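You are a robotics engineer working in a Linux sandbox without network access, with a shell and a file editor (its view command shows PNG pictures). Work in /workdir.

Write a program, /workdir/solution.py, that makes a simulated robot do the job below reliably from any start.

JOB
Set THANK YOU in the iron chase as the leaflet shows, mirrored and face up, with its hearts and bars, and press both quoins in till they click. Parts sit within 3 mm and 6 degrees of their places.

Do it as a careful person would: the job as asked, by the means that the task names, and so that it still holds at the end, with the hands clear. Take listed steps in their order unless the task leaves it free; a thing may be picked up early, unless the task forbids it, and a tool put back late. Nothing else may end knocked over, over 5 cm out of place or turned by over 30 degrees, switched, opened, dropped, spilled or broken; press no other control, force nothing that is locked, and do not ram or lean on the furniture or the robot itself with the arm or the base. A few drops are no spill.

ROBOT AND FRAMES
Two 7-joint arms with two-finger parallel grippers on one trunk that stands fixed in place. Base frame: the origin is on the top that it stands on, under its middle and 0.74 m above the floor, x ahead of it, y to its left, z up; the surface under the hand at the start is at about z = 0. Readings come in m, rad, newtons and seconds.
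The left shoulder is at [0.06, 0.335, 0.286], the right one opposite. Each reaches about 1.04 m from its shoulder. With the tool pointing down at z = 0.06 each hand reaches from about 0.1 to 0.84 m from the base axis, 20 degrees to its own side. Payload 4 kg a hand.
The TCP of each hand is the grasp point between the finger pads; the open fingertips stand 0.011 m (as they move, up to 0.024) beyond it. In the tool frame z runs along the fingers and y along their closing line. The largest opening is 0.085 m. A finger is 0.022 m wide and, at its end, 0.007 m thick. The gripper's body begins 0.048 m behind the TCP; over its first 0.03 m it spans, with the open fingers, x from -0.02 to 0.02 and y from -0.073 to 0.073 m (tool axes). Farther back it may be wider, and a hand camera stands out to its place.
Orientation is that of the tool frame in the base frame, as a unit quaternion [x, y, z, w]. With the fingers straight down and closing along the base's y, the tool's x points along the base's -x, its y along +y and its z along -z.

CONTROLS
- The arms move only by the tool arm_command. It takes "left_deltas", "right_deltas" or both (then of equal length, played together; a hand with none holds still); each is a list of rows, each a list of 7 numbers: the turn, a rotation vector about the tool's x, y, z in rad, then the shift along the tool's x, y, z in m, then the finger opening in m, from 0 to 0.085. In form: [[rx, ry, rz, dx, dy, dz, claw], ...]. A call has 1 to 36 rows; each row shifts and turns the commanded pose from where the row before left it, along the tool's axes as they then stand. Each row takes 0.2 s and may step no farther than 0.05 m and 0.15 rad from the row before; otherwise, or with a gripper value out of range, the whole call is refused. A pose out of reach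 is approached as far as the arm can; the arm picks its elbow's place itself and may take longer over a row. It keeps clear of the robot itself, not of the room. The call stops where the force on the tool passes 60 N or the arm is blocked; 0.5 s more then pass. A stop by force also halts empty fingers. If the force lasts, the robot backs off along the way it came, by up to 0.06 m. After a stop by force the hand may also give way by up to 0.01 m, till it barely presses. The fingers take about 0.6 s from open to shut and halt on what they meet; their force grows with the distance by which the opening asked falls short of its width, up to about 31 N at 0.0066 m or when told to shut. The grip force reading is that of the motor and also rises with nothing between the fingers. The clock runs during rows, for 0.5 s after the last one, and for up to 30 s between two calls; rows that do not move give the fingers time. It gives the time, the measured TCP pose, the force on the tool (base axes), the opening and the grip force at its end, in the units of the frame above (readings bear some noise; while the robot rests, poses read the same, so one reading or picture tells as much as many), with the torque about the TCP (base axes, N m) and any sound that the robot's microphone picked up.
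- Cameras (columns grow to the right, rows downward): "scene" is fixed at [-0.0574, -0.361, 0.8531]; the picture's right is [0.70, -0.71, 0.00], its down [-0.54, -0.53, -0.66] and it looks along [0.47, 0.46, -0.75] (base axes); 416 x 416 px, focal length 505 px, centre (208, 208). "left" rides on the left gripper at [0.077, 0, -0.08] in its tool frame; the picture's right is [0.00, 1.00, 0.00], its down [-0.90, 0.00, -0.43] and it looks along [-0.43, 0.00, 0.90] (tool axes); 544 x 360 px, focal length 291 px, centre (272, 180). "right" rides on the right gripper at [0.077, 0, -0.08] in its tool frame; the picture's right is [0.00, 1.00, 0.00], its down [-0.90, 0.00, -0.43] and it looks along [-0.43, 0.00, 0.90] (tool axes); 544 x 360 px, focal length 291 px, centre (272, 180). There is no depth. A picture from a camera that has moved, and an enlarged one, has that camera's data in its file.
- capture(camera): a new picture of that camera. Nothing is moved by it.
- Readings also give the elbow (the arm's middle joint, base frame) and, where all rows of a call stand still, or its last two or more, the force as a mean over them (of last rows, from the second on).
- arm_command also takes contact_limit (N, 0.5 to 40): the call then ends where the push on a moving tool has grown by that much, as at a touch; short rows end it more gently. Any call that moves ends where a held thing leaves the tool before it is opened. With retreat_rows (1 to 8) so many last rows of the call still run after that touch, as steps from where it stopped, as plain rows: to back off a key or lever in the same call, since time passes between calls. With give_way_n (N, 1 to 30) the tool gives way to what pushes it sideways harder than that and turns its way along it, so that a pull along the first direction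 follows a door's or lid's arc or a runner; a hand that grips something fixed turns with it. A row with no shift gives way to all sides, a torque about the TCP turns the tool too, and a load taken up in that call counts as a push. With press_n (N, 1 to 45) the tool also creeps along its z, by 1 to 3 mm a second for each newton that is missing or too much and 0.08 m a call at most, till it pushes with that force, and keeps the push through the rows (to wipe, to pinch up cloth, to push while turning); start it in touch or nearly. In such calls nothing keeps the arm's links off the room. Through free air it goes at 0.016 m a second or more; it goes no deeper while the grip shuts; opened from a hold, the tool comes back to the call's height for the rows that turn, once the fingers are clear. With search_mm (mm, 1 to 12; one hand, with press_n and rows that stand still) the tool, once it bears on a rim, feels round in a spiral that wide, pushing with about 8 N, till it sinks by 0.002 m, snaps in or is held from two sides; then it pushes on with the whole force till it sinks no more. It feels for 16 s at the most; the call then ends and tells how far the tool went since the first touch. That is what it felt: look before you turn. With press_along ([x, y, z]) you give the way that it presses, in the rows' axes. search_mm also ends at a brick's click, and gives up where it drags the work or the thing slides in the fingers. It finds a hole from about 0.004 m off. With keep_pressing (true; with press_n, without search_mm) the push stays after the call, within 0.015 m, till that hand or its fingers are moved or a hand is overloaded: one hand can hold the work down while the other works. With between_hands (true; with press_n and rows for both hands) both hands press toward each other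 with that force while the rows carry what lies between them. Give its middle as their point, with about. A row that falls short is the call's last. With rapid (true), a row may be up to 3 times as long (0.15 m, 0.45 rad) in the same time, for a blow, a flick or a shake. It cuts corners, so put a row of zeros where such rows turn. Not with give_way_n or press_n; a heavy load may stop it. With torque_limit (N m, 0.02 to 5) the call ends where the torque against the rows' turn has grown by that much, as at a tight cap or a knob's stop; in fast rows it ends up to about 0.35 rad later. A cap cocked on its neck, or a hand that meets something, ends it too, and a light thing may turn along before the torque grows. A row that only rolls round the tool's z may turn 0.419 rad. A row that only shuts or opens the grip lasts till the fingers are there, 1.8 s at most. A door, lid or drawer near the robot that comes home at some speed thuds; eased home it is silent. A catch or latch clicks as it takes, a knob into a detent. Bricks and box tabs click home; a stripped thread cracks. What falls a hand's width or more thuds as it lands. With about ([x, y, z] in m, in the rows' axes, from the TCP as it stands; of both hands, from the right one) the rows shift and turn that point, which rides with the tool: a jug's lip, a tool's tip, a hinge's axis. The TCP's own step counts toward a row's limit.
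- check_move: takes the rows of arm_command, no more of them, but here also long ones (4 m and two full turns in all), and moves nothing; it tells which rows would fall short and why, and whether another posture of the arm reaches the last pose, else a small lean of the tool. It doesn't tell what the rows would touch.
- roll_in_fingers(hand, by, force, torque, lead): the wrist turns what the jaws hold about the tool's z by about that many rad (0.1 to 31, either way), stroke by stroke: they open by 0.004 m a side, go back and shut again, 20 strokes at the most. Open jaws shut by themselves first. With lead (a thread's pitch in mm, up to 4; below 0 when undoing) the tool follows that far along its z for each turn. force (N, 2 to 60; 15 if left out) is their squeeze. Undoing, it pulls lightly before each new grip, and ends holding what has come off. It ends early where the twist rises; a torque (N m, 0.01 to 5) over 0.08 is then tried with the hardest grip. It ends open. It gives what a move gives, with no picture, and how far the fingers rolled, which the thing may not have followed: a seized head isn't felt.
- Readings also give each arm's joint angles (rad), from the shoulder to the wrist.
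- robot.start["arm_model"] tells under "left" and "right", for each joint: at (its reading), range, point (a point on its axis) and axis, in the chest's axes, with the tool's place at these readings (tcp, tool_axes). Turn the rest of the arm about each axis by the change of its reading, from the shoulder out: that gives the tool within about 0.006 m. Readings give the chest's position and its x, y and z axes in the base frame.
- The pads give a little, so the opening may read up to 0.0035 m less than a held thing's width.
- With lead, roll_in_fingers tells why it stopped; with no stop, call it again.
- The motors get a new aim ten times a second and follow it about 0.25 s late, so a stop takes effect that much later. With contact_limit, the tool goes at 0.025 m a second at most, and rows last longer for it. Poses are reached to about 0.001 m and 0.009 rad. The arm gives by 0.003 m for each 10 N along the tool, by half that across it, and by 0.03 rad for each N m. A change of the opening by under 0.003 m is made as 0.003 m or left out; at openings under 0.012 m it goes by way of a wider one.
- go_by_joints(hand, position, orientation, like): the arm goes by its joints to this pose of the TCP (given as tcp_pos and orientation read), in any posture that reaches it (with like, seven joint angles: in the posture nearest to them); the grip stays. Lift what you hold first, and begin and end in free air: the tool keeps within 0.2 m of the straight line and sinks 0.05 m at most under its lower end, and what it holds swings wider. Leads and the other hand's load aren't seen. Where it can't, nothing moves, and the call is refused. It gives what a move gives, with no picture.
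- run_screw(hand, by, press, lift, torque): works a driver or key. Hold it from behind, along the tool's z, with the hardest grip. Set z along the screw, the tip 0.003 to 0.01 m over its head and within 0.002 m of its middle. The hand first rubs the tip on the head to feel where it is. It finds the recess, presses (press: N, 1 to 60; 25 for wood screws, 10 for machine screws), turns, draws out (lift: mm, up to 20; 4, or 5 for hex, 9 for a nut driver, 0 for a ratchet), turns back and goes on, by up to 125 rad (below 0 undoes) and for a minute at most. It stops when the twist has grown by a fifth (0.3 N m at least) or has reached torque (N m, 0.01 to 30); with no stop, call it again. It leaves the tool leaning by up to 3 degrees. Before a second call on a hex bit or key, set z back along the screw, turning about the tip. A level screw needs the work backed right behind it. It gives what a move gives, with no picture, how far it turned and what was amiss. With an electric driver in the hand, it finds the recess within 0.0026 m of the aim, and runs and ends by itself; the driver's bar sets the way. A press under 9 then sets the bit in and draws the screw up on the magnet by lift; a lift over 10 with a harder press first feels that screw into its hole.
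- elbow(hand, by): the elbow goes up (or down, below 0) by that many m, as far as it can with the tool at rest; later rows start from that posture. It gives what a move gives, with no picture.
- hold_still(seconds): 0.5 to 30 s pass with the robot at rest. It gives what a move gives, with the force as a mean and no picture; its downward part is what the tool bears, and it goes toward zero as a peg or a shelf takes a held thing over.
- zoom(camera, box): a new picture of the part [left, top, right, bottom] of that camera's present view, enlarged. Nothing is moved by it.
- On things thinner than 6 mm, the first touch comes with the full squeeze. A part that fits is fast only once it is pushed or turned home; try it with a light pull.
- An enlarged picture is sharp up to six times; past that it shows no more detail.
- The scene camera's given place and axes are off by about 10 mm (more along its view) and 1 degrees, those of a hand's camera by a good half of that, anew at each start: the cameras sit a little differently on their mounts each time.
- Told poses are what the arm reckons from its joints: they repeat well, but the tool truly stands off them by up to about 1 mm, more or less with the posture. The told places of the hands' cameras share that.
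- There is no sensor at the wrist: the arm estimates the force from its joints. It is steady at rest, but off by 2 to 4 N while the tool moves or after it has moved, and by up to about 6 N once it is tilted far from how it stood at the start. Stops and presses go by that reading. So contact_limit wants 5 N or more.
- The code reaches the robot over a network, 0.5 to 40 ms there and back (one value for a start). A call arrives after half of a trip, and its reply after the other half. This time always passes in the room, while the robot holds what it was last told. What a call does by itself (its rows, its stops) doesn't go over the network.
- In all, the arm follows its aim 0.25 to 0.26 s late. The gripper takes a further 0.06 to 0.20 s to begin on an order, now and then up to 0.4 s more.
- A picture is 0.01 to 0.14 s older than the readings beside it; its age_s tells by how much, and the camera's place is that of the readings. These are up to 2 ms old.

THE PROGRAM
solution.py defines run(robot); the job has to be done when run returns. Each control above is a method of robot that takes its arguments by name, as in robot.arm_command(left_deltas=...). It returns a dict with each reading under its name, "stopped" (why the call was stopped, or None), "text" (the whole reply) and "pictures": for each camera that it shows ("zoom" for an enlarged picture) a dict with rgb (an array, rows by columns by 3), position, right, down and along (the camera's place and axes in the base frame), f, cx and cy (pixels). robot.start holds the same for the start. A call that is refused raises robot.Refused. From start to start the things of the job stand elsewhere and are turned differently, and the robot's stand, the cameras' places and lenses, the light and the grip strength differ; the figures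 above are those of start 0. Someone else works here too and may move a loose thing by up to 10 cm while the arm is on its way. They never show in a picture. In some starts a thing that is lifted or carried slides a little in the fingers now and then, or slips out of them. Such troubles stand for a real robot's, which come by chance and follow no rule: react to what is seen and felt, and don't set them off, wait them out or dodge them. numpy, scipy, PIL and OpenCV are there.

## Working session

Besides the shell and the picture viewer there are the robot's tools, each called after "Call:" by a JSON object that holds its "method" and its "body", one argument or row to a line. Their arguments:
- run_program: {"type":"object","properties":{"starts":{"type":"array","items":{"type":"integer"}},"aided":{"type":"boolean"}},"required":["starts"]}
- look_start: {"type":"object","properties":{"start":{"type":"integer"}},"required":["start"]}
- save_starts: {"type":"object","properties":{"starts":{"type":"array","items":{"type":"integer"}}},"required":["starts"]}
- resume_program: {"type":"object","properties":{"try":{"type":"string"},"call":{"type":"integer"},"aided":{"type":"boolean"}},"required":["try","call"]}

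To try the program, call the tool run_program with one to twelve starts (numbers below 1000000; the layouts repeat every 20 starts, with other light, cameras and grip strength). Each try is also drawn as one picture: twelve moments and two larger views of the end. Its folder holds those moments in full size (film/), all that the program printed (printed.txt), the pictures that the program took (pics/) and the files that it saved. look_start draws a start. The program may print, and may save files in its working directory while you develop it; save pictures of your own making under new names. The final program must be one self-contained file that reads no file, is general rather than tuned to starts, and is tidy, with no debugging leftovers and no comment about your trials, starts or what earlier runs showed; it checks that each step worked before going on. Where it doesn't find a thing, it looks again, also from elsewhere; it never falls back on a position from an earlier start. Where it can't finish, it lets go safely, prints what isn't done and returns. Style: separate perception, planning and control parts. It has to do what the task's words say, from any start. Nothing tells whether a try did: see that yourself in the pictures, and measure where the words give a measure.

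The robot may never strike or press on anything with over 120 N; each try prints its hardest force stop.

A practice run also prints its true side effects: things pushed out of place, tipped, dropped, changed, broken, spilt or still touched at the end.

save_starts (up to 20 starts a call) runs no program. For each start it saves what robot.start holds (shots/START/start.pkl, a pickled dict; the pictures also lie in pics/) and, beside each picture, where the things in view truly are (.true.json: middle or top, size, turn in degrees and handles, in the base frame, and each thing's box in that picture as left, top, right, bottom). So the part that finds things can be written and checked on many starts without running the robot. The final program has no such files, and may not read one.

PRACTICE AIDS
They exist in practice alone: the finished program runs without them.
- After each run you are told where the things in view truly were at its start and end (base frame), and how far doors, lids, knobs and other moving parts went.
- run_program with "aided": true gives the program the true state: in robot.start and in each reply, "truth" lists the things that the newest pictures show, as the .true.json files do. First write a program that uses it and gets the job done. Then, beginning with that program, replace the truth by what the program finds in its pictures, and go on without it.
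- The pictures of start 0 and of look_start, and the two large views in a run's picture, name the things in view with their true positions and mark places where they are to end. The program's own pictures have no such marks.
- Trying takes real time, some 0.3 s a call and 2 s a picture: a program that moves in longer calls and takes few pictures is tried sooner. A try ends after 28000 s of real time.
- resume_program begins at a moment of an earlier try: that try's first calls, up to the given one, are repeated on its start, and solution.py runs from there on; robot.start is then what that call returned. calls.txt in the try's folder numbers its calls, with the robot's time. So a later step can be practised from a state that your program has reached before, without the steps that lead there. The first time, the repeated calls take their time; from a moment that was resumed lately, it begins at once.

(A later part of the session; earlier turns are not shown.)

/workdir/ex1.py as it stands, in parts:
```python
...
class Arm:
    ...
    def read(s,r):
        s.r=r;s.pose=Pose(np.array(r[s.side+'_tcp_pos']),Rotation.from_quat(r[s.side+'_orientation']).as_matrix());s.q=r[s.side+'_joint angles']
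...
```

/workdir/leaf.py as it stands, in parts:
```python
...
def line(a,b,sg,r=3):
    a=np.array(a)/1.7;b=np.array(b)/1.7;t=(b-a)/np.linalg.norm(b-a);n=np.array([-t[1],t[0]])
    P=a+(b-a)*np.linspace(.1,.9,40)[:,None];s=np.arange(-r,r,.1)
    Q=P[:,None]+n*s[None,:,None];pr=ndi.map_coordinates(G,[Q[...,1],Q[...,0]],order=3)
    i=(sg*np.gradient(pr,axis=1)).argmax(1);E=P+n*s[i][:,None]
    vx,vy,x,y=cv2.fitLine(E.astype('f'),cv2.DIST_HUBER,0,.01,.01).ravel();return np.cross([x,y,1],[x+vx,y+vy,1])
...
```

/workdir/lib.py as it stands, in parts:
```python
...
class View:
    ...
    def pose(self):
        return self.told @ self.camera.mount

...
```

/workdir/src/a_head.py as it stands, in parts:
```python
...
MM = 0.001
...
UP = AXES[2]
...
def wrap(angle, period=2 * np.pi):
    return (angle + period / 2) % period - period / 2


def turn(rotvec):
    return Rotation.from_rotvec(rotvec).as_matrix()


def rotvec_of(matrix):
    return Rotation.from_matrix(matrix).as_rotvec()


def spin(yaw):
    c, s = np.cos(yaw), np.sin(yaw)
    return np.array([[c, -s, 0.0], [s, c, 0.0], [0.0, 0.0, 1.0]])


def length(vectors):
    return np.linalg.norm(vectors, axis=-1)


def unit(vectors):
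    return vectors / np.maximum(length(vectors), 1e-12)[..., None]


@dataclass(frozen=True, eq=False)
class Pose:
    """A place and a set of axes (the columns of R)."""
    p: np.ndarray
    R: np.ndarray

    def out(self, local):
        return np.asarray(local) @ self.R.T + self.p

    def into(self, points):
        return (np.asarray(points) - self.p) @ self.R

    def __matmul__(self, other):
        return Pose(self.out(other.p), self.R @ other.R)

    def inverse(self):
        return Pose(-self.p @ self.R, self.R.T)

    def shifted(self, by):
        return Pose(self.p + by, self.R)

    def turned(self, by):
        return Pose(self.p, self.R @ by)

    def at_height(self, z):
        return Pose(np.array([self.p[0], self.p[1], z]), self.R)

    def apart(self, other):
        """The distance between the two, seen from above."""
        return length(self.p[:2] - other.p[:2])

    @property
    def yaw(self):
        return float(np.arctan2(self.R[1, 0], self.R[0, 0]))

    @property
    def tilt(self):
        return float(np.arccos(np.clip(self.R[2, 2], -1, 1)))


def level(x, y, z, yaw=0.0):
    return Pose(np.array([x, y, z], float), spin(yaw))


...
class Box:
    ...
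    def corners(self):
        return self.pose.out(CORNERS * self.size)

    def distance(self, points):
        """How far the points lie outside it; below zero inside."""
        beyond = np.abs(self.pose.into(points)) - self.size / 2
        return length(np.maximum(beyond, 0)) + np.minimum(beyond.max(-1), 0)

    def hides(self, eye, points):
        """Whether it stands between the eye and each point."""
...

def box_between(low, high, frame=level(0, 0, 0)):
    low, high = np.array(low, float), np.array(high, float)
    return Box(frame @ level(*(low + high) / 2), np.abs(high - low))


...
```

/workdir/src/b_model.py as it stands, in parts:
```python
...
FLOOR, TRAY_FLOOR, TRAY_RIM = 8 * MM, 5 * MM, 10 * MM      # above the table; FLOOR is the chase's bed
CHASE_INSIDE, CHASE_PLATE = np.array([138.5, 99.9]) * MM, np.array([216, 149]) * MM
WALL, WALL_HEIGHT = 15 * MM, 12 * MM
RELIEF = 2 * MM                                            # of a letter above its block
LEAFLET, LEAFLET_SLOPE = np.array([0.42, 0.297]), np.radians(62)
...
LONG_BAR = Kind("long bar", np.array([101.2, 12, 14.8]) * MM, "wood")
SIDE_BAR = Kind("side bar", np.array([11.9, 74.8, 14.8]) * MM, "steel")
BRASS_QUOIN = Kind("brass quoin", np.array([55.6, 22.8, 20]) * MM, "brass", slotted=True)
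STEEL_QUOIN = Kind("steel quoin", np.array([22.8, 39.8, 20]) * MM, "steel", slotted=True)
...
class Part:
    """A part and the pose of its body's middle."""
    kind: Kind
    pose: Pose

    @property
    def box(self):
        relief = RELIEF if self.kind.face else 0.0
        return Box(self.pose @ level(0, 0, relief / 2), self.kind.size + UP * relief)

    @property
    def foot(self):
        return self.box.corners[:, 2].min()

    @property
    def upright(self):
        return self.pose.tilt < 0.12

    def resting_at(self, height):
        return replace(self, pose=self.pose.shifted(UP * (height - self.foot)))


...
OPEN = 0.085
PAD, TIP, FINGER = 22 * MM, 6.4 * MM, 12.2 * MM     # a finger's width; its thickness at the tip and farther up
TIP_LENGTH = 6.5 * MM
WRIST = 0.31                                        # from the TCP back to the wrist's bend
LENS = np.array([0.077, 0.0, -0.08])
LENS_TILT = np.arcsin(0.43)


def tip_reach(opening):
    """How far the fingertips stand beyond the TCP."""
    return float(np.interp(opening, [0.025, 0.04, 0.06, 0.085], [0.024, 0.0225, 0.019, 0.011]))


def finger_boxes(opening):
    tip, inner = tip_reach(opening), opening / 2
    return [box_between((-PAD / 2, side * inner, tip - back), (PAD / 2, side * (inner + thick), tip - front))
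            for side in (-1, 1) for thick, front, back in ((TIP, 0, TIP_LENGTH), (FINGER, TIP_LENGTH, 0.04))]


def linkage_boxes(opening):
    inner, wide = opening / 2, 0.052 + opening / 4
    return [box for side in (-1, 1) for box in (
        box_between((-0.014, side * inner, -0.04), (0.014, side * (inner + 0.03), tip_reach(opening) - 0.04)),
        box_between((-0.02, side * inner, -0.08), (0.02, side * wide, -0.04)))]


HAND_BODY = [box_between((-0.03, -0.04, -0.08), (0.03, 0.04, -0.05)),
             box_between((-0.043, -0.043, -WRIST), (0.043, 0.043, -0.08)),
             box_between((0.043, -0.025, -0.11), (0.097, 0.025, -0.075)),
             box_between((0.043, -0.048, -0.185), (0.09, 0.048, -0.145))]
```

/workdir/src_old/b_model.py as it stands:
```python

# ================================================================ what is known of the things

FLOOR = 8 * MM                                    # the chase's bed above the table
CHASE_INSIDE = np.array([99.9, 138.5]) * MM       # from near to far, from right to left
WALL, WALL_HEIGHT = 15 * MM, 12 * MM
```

View /workdir/v/a.png

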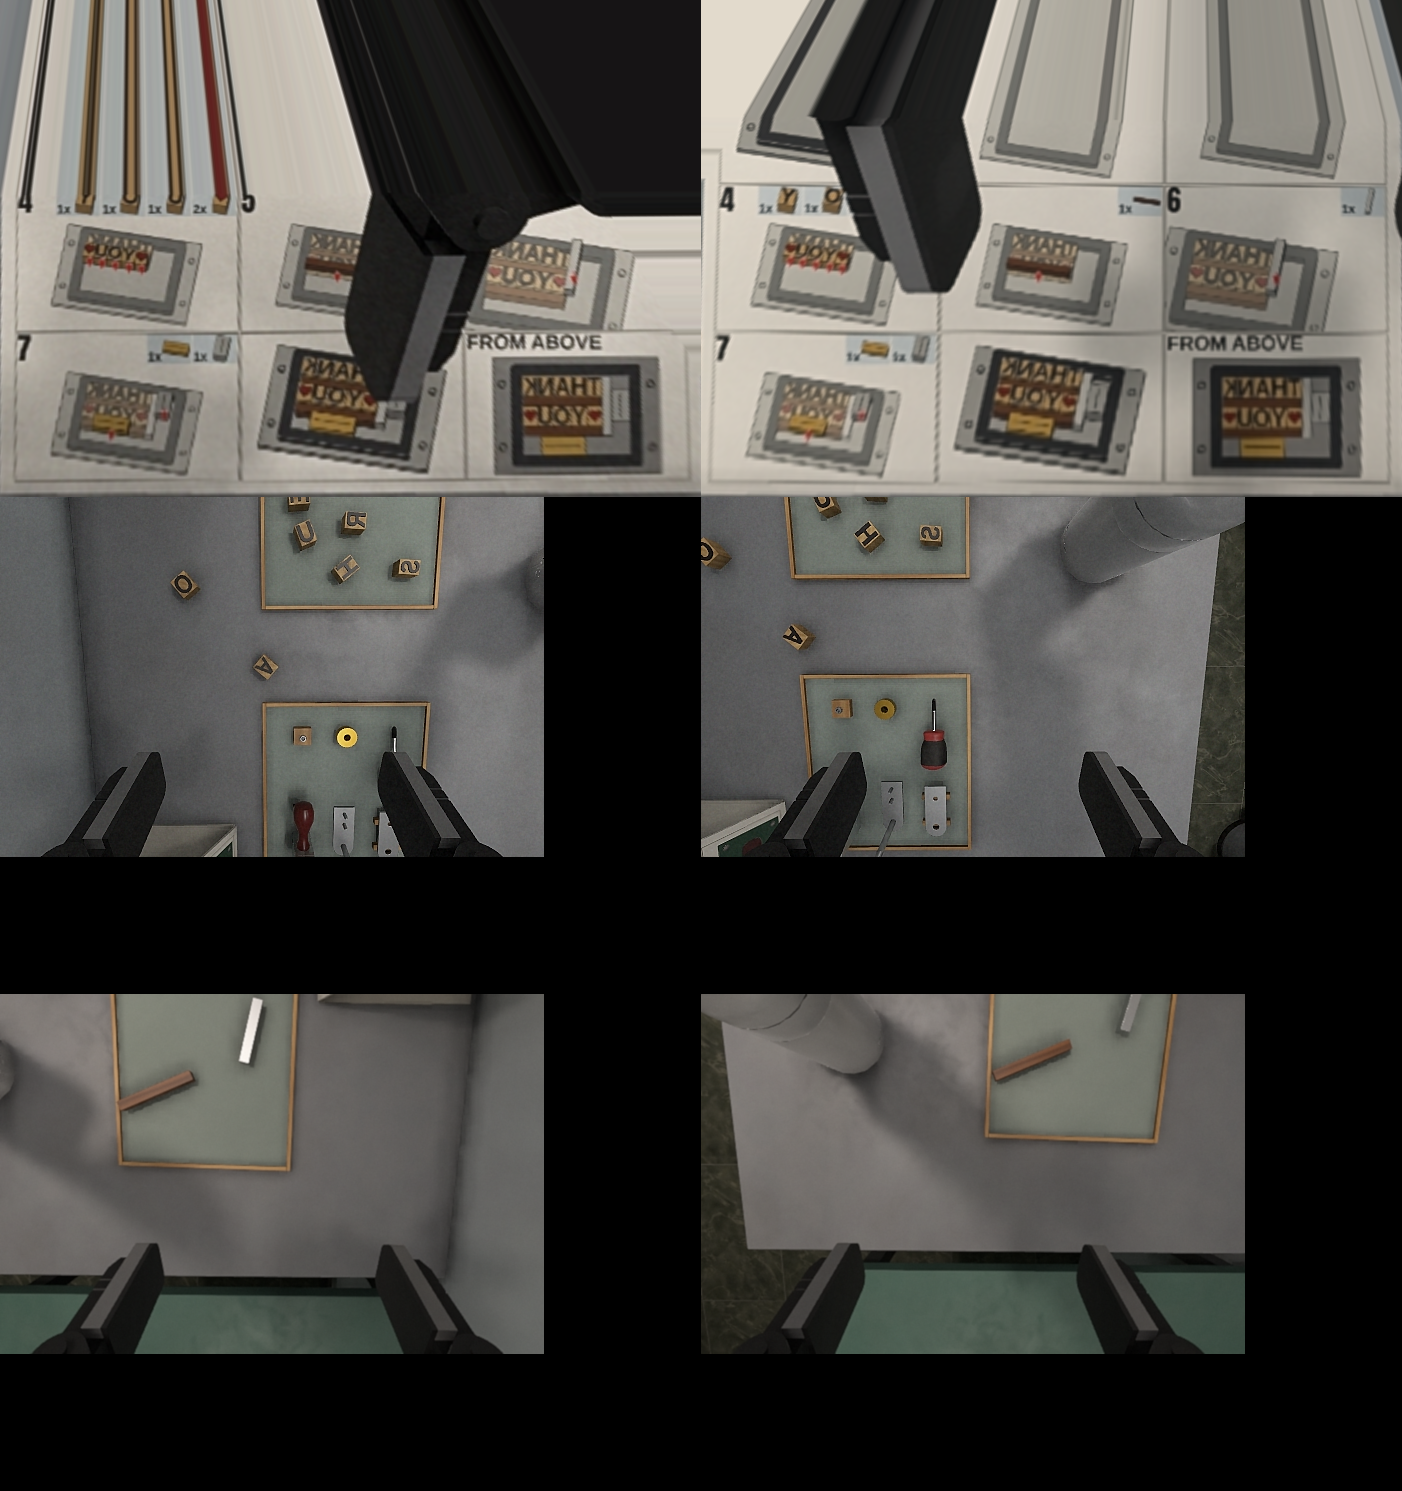

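```bash
cd /workdir && python3 - <<'E'
import re
s=open('src/a_head.py').read()
s=s.replace('''def box_between(low''','''@dataclass(frozen=True, eq=False)
class Solid:
    """Many boxes as one thing: their middles, axes and half sizes."""
    p: np.ndarray
    R: np.ndarray
    half: np.ndarray

    @classmethod
    def of(cls, boxes):
        return cls(*(np.array(column) for column in zip(*((b.pose.p, b.pose.R, b.size / 2) for b in boxes))))

    def at(self, pose):
        return Solid(pose.out(self.p), pose.R @ self.R, self.half)

    def gap(self, other, enough=0.02):
        """How far the two are apart at the least (separating axes); zero or less where they meet."""
        offsets = other.p - self.p[:, None]
        beyond = np.abs(np.einsum("ijk,jkl->ijl", offsets, other.R)) - other.half
        i, j = np.nonzero(beyond.max(-1) - length(self.half)[:, None] < enough)
        mine, theirs = self.R[i].transpose(0, 2, 1), other.R[j].transpose(0, 2, 1)
        ways = np.hstack([mine, theirs, unit(np.cross(mine[:, :, None], theirs[:, None])).reshape(-1, 9, 3)])
        apart = (np.abs(ways @ offsets[i, j, :, None]) - np.abs(ways @ self.R[i]) @ self.half[i, :, None]
                 - np.abs(ways @ other.R[j]) @ other.half[j, :, None])
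        return float(apart.max(1).min(initial=enough))


def box_between(low''')
s=s.replace('''    def distance(self, points):''','''    def grown(self, margin):
        return Box(self.pose, self.size + 2 * margin)

    def distance(self, points):''')
s=s.replace('''    @property
    def yaw(self):''','''    def angle_to(self, other):
        return length(rotvec_of(self.R.T @ other.R))

    @property
    def yaw(self):''')
open('src/a_head.py','w').write(s)

s=open('src/b_model.py').read()
s=s.replace('''    """A part and the pose of its body's middle."""
    kind: Kind
    pose: Pose
''','''    """A part, the pose of its body's middle, and how surely it was seen there (0 to 1)."""
    kind: Kind
    pose: Pose
    sure: float = 1.0
''')
s=s.replace('''    def resting_at(self, height):
        return replace(self, pose=self.pose.shifted(UP * (height - self.foot)))
''','''    def at(self, pose):
        return replace(self, pose=pose)

    def resting_at(self, height):
        return self.at(self.pose.shifted(UP * (height - self.foot)))
''')
s=s.replace('''LENS = np.array([0.077, 0.0, -0.08])
LENS_TILT = np.arcsin(0.43)
''','''LENS_TILT = np.arcsin(0.43)
LENS = Pose(np.array([0.077, 0.0, -0.08]), turn([0, -LENS_TILT, 0]) @ spin(np.pi / 2))
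''')
open('src/b_model.py','w').write(s)
E
cat > src/e_plan.py <<'E'


# ================================================================ planning: the scene, reach and routes

DOWN = np.diag([-1.0, 1.0, -1.0])
UPPER_ARM, FOREARM, LINK = 0.421, 0.314, 0.1
HOVER = 0.05                    # the hand comes down on everything from this far above it
ROW_TURN = 0.135                # rad a row
SLACK = 0.06                    # rad that a chosen pose leaves to every joint


class Scene:
    """What is known to stand on the table."""

    def __init__(self, shoulders):
        self.fixtures = [box_between((-0.045, -0.045, 0), (0.045, 0.045, 0.9)),
                         box_between((-0.065, -0.065, 0), (0.065, 0.065, 0.03)),
                         *(box_between((-0.055, -0.055, 0), (0.055, 0.055, 0.2), level(*s[:2], 0)) for s in shoulders)]
        self.chase = self.leaflet = None
        self.parts, self.filled, self.views = [], {}, []

    @property
    def leaflet_box(self):
        return box_between((*-LEAFLET / 2, -0.09), (*LEAFLET / 2, 0), self.leaflet)

    @property
    def screens(self):
        return [self.leaflet_box, *self.fixtures[2:]] if self.leaflet else []

    def obstacles(self, but=None, floor=0.0):
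        """All that the hand must keep off. Till the leaflet is found, that is everything below its height."""
        if not self.leaflet:
            floor = LEAFLET[1] * np.sin(LEAFLET_SLOPE) + 0.01
        boxes = [box_between((-2, -2, -1), (2, 2, floor)), *self.fixtures]
        if self.leaflet:
            inner, outer = CHASE_INSIDE / 2, CHASE_INSIDE / 2 + WALL
            boxes += [self.leaflet_box.grown(8 * MM),
                      box_between((-2, 0.16, 0), (2, 1, 1), level(*self.leaflet.p[:2], 0, self.leaflet.yaw)),
                      box_between((*-CHASE_PLATE / 2, -FLOOR), (*CHASE_PLATE / 2, 0), self.chase)]
            boxes += [box_between((*side * low, 0), (*side * outer, WALL_HEIGHT), self.chase) for side in (-1, 1)
                      for low in (np.array([inner[0], -outer[1]]), np.array([-outer[0], inner[1]]))]
        return Solid.of(boxes + [part.box for part in self.parts + list(self.filled.values()) if part is not but])

    def floors_at(self, point):
        """The heights at which a part may rest there."""
        return [FLOOR] if np.all(np.abs(self.chase.into(point)[:2]) < CHASE_PLATE / 2) else [0.0, TRAY_FLOOR]

    def home_of(self, slot, part):
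        """The slot's pose; of a symmetric part's two, the one that it is nearer to."""
        home = self.chase @ slot.pose
        return home.turned(spin(np.pi)) if part.kind.symmetric and home.R[:, 0] @ part.pose.R[:, 0] < 0 else home

    def misfit(self, slot, part):
        """How the part lies off its slot: the offset in the chase's axes, and the angle."""
        home = self.home_of(slot, part)
        return (part.pose.p - home.p) @ self.chase.R, home.angle_to(part.pose)

    def best_for(self, slot):
        """The loose part to work on for this slot, if one is known."""
        home = self.chase @ slot.pose
        return max((part for part in self.parts if part.kind is slot.kind), default=None,
                   key=lambda part: min(part.sure, 0.8) - 0.2 * home.apart(part.pose))

    def update(self, old, new):
        self.parts = [part for part in self.parts if part is not old] + [new] * (new is not None)
        return new


def tool_axes(yaw, pitch=0.0):
    """Fingers down, turned about the upright and then leant about their closing line."""
    return spin(yaw) @ DOWN @ turn([0, pitch, 0])


def lean_and_yaw(tool):
    axis = np.cross(UP, -tool.R[:, 2])
    lean = unit(axis) * np.arctan2(length(axis), -tool.R[2, 2])
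    return lean, Pose(tool.p, turn(-lean) @ tool.R @ DOWN).yaw


@lru_cache
def hand_boxes(opening):
    return finger_boxes(opening) + linkage_boxes(opening) + HAND_BODY


def link_between(a, b):
    along = unit(b - a)
    across = unit(np.cross(UP, along))
    return Box(Pose((a + b) / 2, np.array([along, across, np.cross(along, across)]).T), np.array([length(b - a), LINK, LINK]))


@dataclass(frozen=True, eq=False)
class Limb:
    """An arm with its elbow up, as far as planning needs it."""
    side: str
    shoulder: np.ndarray

    @property
    def outward(self):
        return np.sign(self.shoulder[1])

    def posture(self, tool):
        """The elbow, the wrist, the last joint's angle, and how far (rad) the joints are from their limits."""
        wrist = tool.out([0, 0, -WRIST])
        reach = wrist - self.shoulder
        span = np.clip(length(reach), 0.2, UPPER_ARM + FOREARM - MM)
        ahead = unit(reach * [1, 1, 0])
        stoop = (np.arccos(unit(reach)[2])
                 - np.arccos((UPPER_ARM ** 2 + span ** 2 - FOREARM ** 2) / (2 * UPPER_ARM * span)))
        elbow = self.shoulder + UPPER_ARM * (np.sin(stoop) * ahead + np.cos(stoop) * UP)
        flex = np.arccos((span ** 2 - UPPER_ARM ** 2 - FOREARM ** 2) / (2 * UPPER_ARM * FOREARM))
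        hinge = np.cross(unit(wrist - elbow), tool.R[:, 2])
        bend = np.arccos(np.clip(unit(wrist - elbow) @ tool.R[:, 2], -1, 1))
        twist = np.arctan2(hinge @ tool.R[:, 0], -hinge @ tool.R[:, 1])
        slack = min(stoop - 0.05, flex - 0.45, 2.45 - flex, 2.05 - bend, hinge @ np.cross(UP, ahead) - 0.08,
                    2.8 - abs(twist))
        return elbow, wrist, twist, slack

    def slack(self, tool):
        return self.posture(tool)[3]

    def awkwardness(self, tool):
        _, _, twist, slack = self.posture(tool)
        return 0.1 * abs(twist + self.outward) + 2 * max(0.25 - slack, 0)

    def room(self, tool, hand, obstacles):
        """How far the hand (a solid in the tool's axes) and the links stay from the obstacles."""
        elbow, wrist, _, _ = self.posture(tool)
        links = Solid.of([link_between(self.shoulder, elbow), link_between(elbow, wrist)])
        return min(hand.at(tool).gap(obstacles), links.gap(obstacles))

    def room_down_to(self, tool, opening, obstacles):
        """The same on the way straight down to the pose; below zero if that is out of reach."""
        poses = [tool.shifted(UP * rise) for rise in (0, HOVER, 0.01, 0.022)]
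        if min(self.slack(pose) for pose in poses[:2]) < SLACK:
            return -1.0
        hand = Solid.of(hand_boxes(opening))
        room = self.room(tool, hand, obstacles)
        return min(room, *(hand.at(pose).gap(obstacles) for pose in poses[1:])) if room > 0 else room

    @property
    def rest_pose(self):
        return Pose(self.shoulder * [1, 1, 0] + [0.33, 0.12 * self.outward, 0.26], tool_axes(self.outward * np.pi / 2))


def glide(start, goal, stride, via=None, long_way=False):
    """The poses, a row apart, from start to goal. The tool leans and turns evenly on the way."""
    (lean0, yaw0), (lean1, yaw1) = lean_and_yaw(start), lean_and_yaw(goal)
    swing = wrap(yaw1 - yaw0)
    swing -= long_way * np.sign(swing) * 2 * np.pi
    points = np.array([start.p, goal.p] if via is None else [start.p, via, goal.p])
    runs = np.r_[0, np.cumsum(length(np.diff(points, axis=0)) + 1e-9)]
    count = int(max(runs[-1] / stride, np.hypot(swing, length(lean1 - lean0)) / ROW_TURN)) + 1
    return [Pose(np.array([np.interp(share * runs[-1], runs, column) for column in points.T]),
                 turn(lean0 + share * (lean1 - lean0)) @ spin(yaw0 + share * swing) @ DOWN)
            for share in np.arange(1, count + 1) / count]


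def plan_route(limb, start, goal, hand, obstacles, stride):
    """The shortest of a few ways that stays in reach and clear of the obstacles; or None."""
    least_slack = min(limb.slack(start) - 0.02, limb.slack(goal) - 0.02, 0.0)
    least_room = min(0.8 * limb.room(start, hand, obstacles) - MM, 0.8 * limb.room(goal, hand, obstacles), 6 * MM)
    height = max(start.p[2], goal.p[2])
    vias = product(np.arange(0.15, 0.6, 0.1), np.arange(-0.55, 0.6, 0.1), (height, height + 0.08))
    vias = sorted(map(np.array, vias), key=lambda via: length(via - start.p) + length(via - goal.p))
    for via, long_way in product([None] + vias[:60], (False, True)):
        path = glide(start, goal, stride, via, long_way)
        if (all(limb.slack(pose) > least_slack for pose in path)
                and all(limb.room(pose, hand, obstacles) > least_room for pose in path)):
            return path
    return None


def viewpoints(limb, scene, target, distance, yaw, slant):
    """Tool poses whose camera looks at the target, the nearest to the yaw and slant wished first."""
    obstacles, hand = scene.obstacles(), Solid.of(hand_boxes(OPEN))
    changes = product(np.radians(np.arange(-150, 181, 30)), (0, -0.15, 0.15, 0.3, 0.45, -0.3), (1, 0.85, 1.2))
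    for swing, nod, scale in sorted(changes, key=lambda c: 0.5 * abs(c[0]) + 2 * abs(c[1]) + 2 * abs(c[2] - 1)):
        axes = tool_axes(yaw + swing, LENS_TILT - slant - nod)
        tool = Pose(target - axes @ LENS.out(UP * distance * scale), axes)
        if (limb.slack(tool) > SLACK and limb.room(tool, hand, obstacles) > 0.015
                and not any(screen.hides(tool.out(LENS.p), target) for screen in scene.screens)):
            yield tool


# ================================================================ planning: grips, transfers and pushes

LEANS = np.radians([0, -10, 10, -20, 20, -30, 30, -40, 40])
LEAST_ROOM = 0.3 * MM


@dataclass(frozen=True)
class Method:
    """How a kind of part is brought to its slot. Lengths are in mm."""
    across: int                 # the part's axis along which the fingers close
    tips: float                 # the fingertips' height above its foot
    set_off: tuple = (0, 0)     # where it is set down, seen from its slot: the fingers need that room
    along: float = 0            # how far to the right of its middle it is taken
    push_tips: float = 0        # the fingertips' height when they push it home; a quoin isn't pushed


def method_for(kind):
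    return {LONG_BAR: Method(1, 5, (16, -5), 48, 9.5), SIDE_BAR: Method(1, 7, (7, -9), 0, 9.5),
            BRASS_QUOIN: Method(0, 13), STEEL_QUOIN: Method(1, 13)}.get(kind, Method(1, 10, (5, -11), 0, 7.5))


@dataclass(frozen=True, eq=False)
class Pick:
    limb: Limb
    tool: Pose
    width: float                # of the part between the fingers
    opening: float              # with which they come down
    cost: float


@dataclass(frozen=True, eq=False)
class Transfer:
    pick: Pick
    target: Pose                # of the part
    cost: float
    final: bool = False         # into the chase, not to a place on the way


def gripping(part, across, sign, lean, tips, along):
    """The tool closed on that axis of the part, its tips' middle at that height and that far to the side."""
    closing = sign * part.pose.R[:, across]
    sideways = unit(np.cross(part.pose.R[:, across], UP))
    axes = np.array([-sign * sideways, closing, np.cross(-sign * sideways, closing)]).T @ turn([0, lean, 0])
    middle = part.pose.at_height(part.foot + tips).p + along * sideways
    return Pose(middle - axes[:, 2] * tip_reach(part.kind.size[across]), axes)


def shortfall(room, wished):
    return max(1 - room / wished, 0)


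def plan_picks(hands, scene, part, grips):
    """The ways to take the part with these grips (cost, axis, tool). Hands: each limb with its tool's pose."""
    obstacles = scene.obstacles(part, min(part.foot, TRAY_FLOOR))
    for (limb, (now, surcharge)), (cost, across, tool) in product(hands.items(), grips):
        width = part.kind.size[across]
        for spare in (16 * MM, 9 * MM, 5 * MM):
            opening = round(min(width + spare, OPEN), 4)
            room = limb.room_down_to(tool, opening, obstacles)
            if room > 2 * MM or room == -1:
                break
        if room > LEAST_ROOM:
            cost += (surcharge + limb.awkwardness(tool) + shortfall(room, 4 * MM) + shortfall(spare, 16 * MM)
                     + 0.05 * now.angle_to(tool))
            yield Pick(limb, tool, width, opening, cost)


def upright_grips(part, across, tips, alongs):
    """Grips on a part that stays the way up that it is. On a tray the fingertips keep above its rim."""
    top = part.box.corners[:, 2].max() - part.foot - (RELIEF if part.kind.face else 0)
    if part.foot > TRAY_FLOOR / 2 or part.kind.face:
        tips = max(tips, TRAY_RIM + MM - part.foot)
    for sign, lean, rise, (shift, along) in product((1, -1), LEANS, np.arange(0, 7, 2) * MM, alongs):
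        height = tips + rise + 0.25 * PAD * abs(np.sin(lean))
        if height - PAD / 2 * abs(np.sin(lean)) < top - 4 * MM and height < top - 2 * MM:
            cost = 3 * abs(lean) + 0.15 * (rise + abs(shift)) / MM
            yield cost, across, gripping(part, across, sign, lean, height, along + shift)


def setting_cost(limb, tool, width, obstacles):
    """What it costs to set a part down with the tool there and let go; infinite where that can't be done."""
    room = limb.room_down_to(tool, round(width + 4 * MM, 4), obstacles)
    return limb.awkwardness(tool) + shortfall(room, 1.5 * MM) if room > LEAST_ROOM else np.inf


def direct_transfers(hands, scene, part, slot):
    """The ways to bring the part to its slot with one grip."""
    method, obstacles = method_for(part.kind), scene.obstacles(part)
    target = scene.chase @ slot.pose.shifted(np.r_[method.set_off, 0] * MM)
    for end in (1, -1) if part.kind.symmetric else (1,):
        goal = target.turned(spin(np.pi * (end < 0)))
        alongs = [(shift * MM, end * method.along * MM) for shift in (0, -3, 3)]
        grips = list(upright_grips(part, method.across, method.tips * MM, alongs))
        for pick in plan_picks(hands, scene, part, grips):
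            cost = setting_cost(pick.limb, goal @ part.pose.inverse() @ pick.tool, pick.width, obstacles)
            if cost < np.inf:
                yield Transfer(pick, goal, pick.cost + cost, final=True)


def free_spots(scene, part):
    """Places of bare, even ground with room for the part and the hand; the handiest first."""
    radius, obstacles = length(part.kind.size[:2]) / 2 + 0.025, scene.obstacles(part, -0.05)
    column = Solid.of([box_between((-radius, -radius, 0), (radius, radius, 0.15))])
    spots = [level(x, y, 0) for x in np.arange(0.12, 0.56, 0.03) for y in np.arange(-0.42, 0.43, 0.03)]
    rated = sorted((spot.apart(scene.chase) + 0.3 * spot.apart(part.pose) - 3 * room, k) for k, spot in enumerate(spots)
                   if (room := column.at(spot).gap(obstacles, 0.06)) > 0)
    chosen = []
    for _, k in rated:
        if all(spots[k].apart(other) > 0.05 for other in chosen) and is_bare(scene.views, spots[k], radius, scene.screens):
            chosen.append(spots[k])
            yield spots[k]


def staging_transfers(hands, scene, part, slot):
    """The ways to bring the part to a free spot, where it can be taken anew."""
    kind, grips = part.kind, []
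    for across in (axis for axis in (0, 1) if kind.size[axis] < OPEN - 8 * MM):
        play = max(kind.size[1 - across] / 2 - 12 * MM, 5 * MM)
        alongs = [(share * 3 * MM, share * (play - 3 * MM)) for share in (0, -1, 1)]
        grips += upright_grips(part, across, min(method_for(kind).tips, 10) * MM, alongs)
    picks = sorted(plan_picks(hands, scene, part, grips), key=lambda pick: pick.cost)[:12]
    obstacles = scene.obstacles(part)
    for rank, spot in enumerate(islice(free_spots(scene, part), 6)):
        for pick, swing in product(picks, np.radians([0, 45, -45, 90, -90, 180])):
            goal = level(*spot.p[:2], kind.size[2] / 2, scene.chase.yaw + swing)
            tool = goal @ part.pose.inverse() @ pick.tool
            cost = pick.cost + setting_cost(pick.limb, tool, pick.width, obstacles) + 0.1 * rank + 0.1 * abs(swing)
            if cost < np.inf:
                yield Transfer(pick, goal, cost + 4 + 3 * shortfall(pick.limb.slack(tool), 0.3))


def plan_transfers(hands, scene, part, slot):
    """The ways to bring the part on toward its slot, the best first."""
    direct = sorted(direct_transfers(hands, scene, part, slot), key=lambda transfer: transfer.cost)
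    yield from direct[:8]
    yield from sorted(staging_transfers(hands, scene, part, slot), key=lambda transfer: transfer.cost)[:8]


@dataclass(frozen=True, eq=False)
class Push:
    """A stroke of the shut fingertips, and where it leaves the part."""
    start: Pose
    end: Pose
    moved: Part


def plan_push(limb, now, scene, part, slot, axis):
    """The best stroke that drives the part to the far wall (axis 1) or the left one (axis 0); or None."""
    way, side = scene.chase.R[:, axis] * (2 * axis - 1), scene.chase.R[:, 1 - axis]
    tips, obstacles = method_for(part.kind).push_tips * MM, scene.obstacles(part)
    home, thick = scene.home_of(slot, part), tips + TIP_LENGTH < part.kind.size[2]
    back, home_back = (min(Part(part.kind, pose).box.corners @ way) for pose in (part.pose, home))
    options = []
    for quarter, shift, run_up in product(range(4), (0, -3, 3, -6, 6), (3, 1.5)):
        lead = (FINGER if thick else TIP) if quarter % 2 != axis else PAD / 2
        middle = Pose(part.pose.p + side * shift * MM, tool_axes(scene.chase.yaw + quarter * np.pi / 2))
        middle = middle.at_height(FLOOR + tips + tip_reach(0))
        start, stop = (middle.shifted(way * (face - lead - middle.p @ way)) for face in (back - run_up * MM, home_back))
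        room = limb.room_down_to(start, 0.0, obstacles)
        if room > LEAST_ROOM:
            room = min(room, Solid.of(hand_boxes(0.0)).at(stop).gap(obstacles) + MM)
            cost = (2 * shortfall(room, 2.5 * MM) + 0.04 * abs(shift) + 0.3 * (run_up < 3) + 0.2 * now.angle_to(start)
                    + limb.awkwardness(start))
            options.append((cost, start, stop.shifted(way * 2.5 * MM)))
    if not options:
        return None
    moved = Pose(part.pose.p + way * ((home.p - part.pose.p) @ way), home.R)
    return Push(*min(options, key=lambda option: option[0])[1:], part.at(moved))
E
```

```text
(no output)
```

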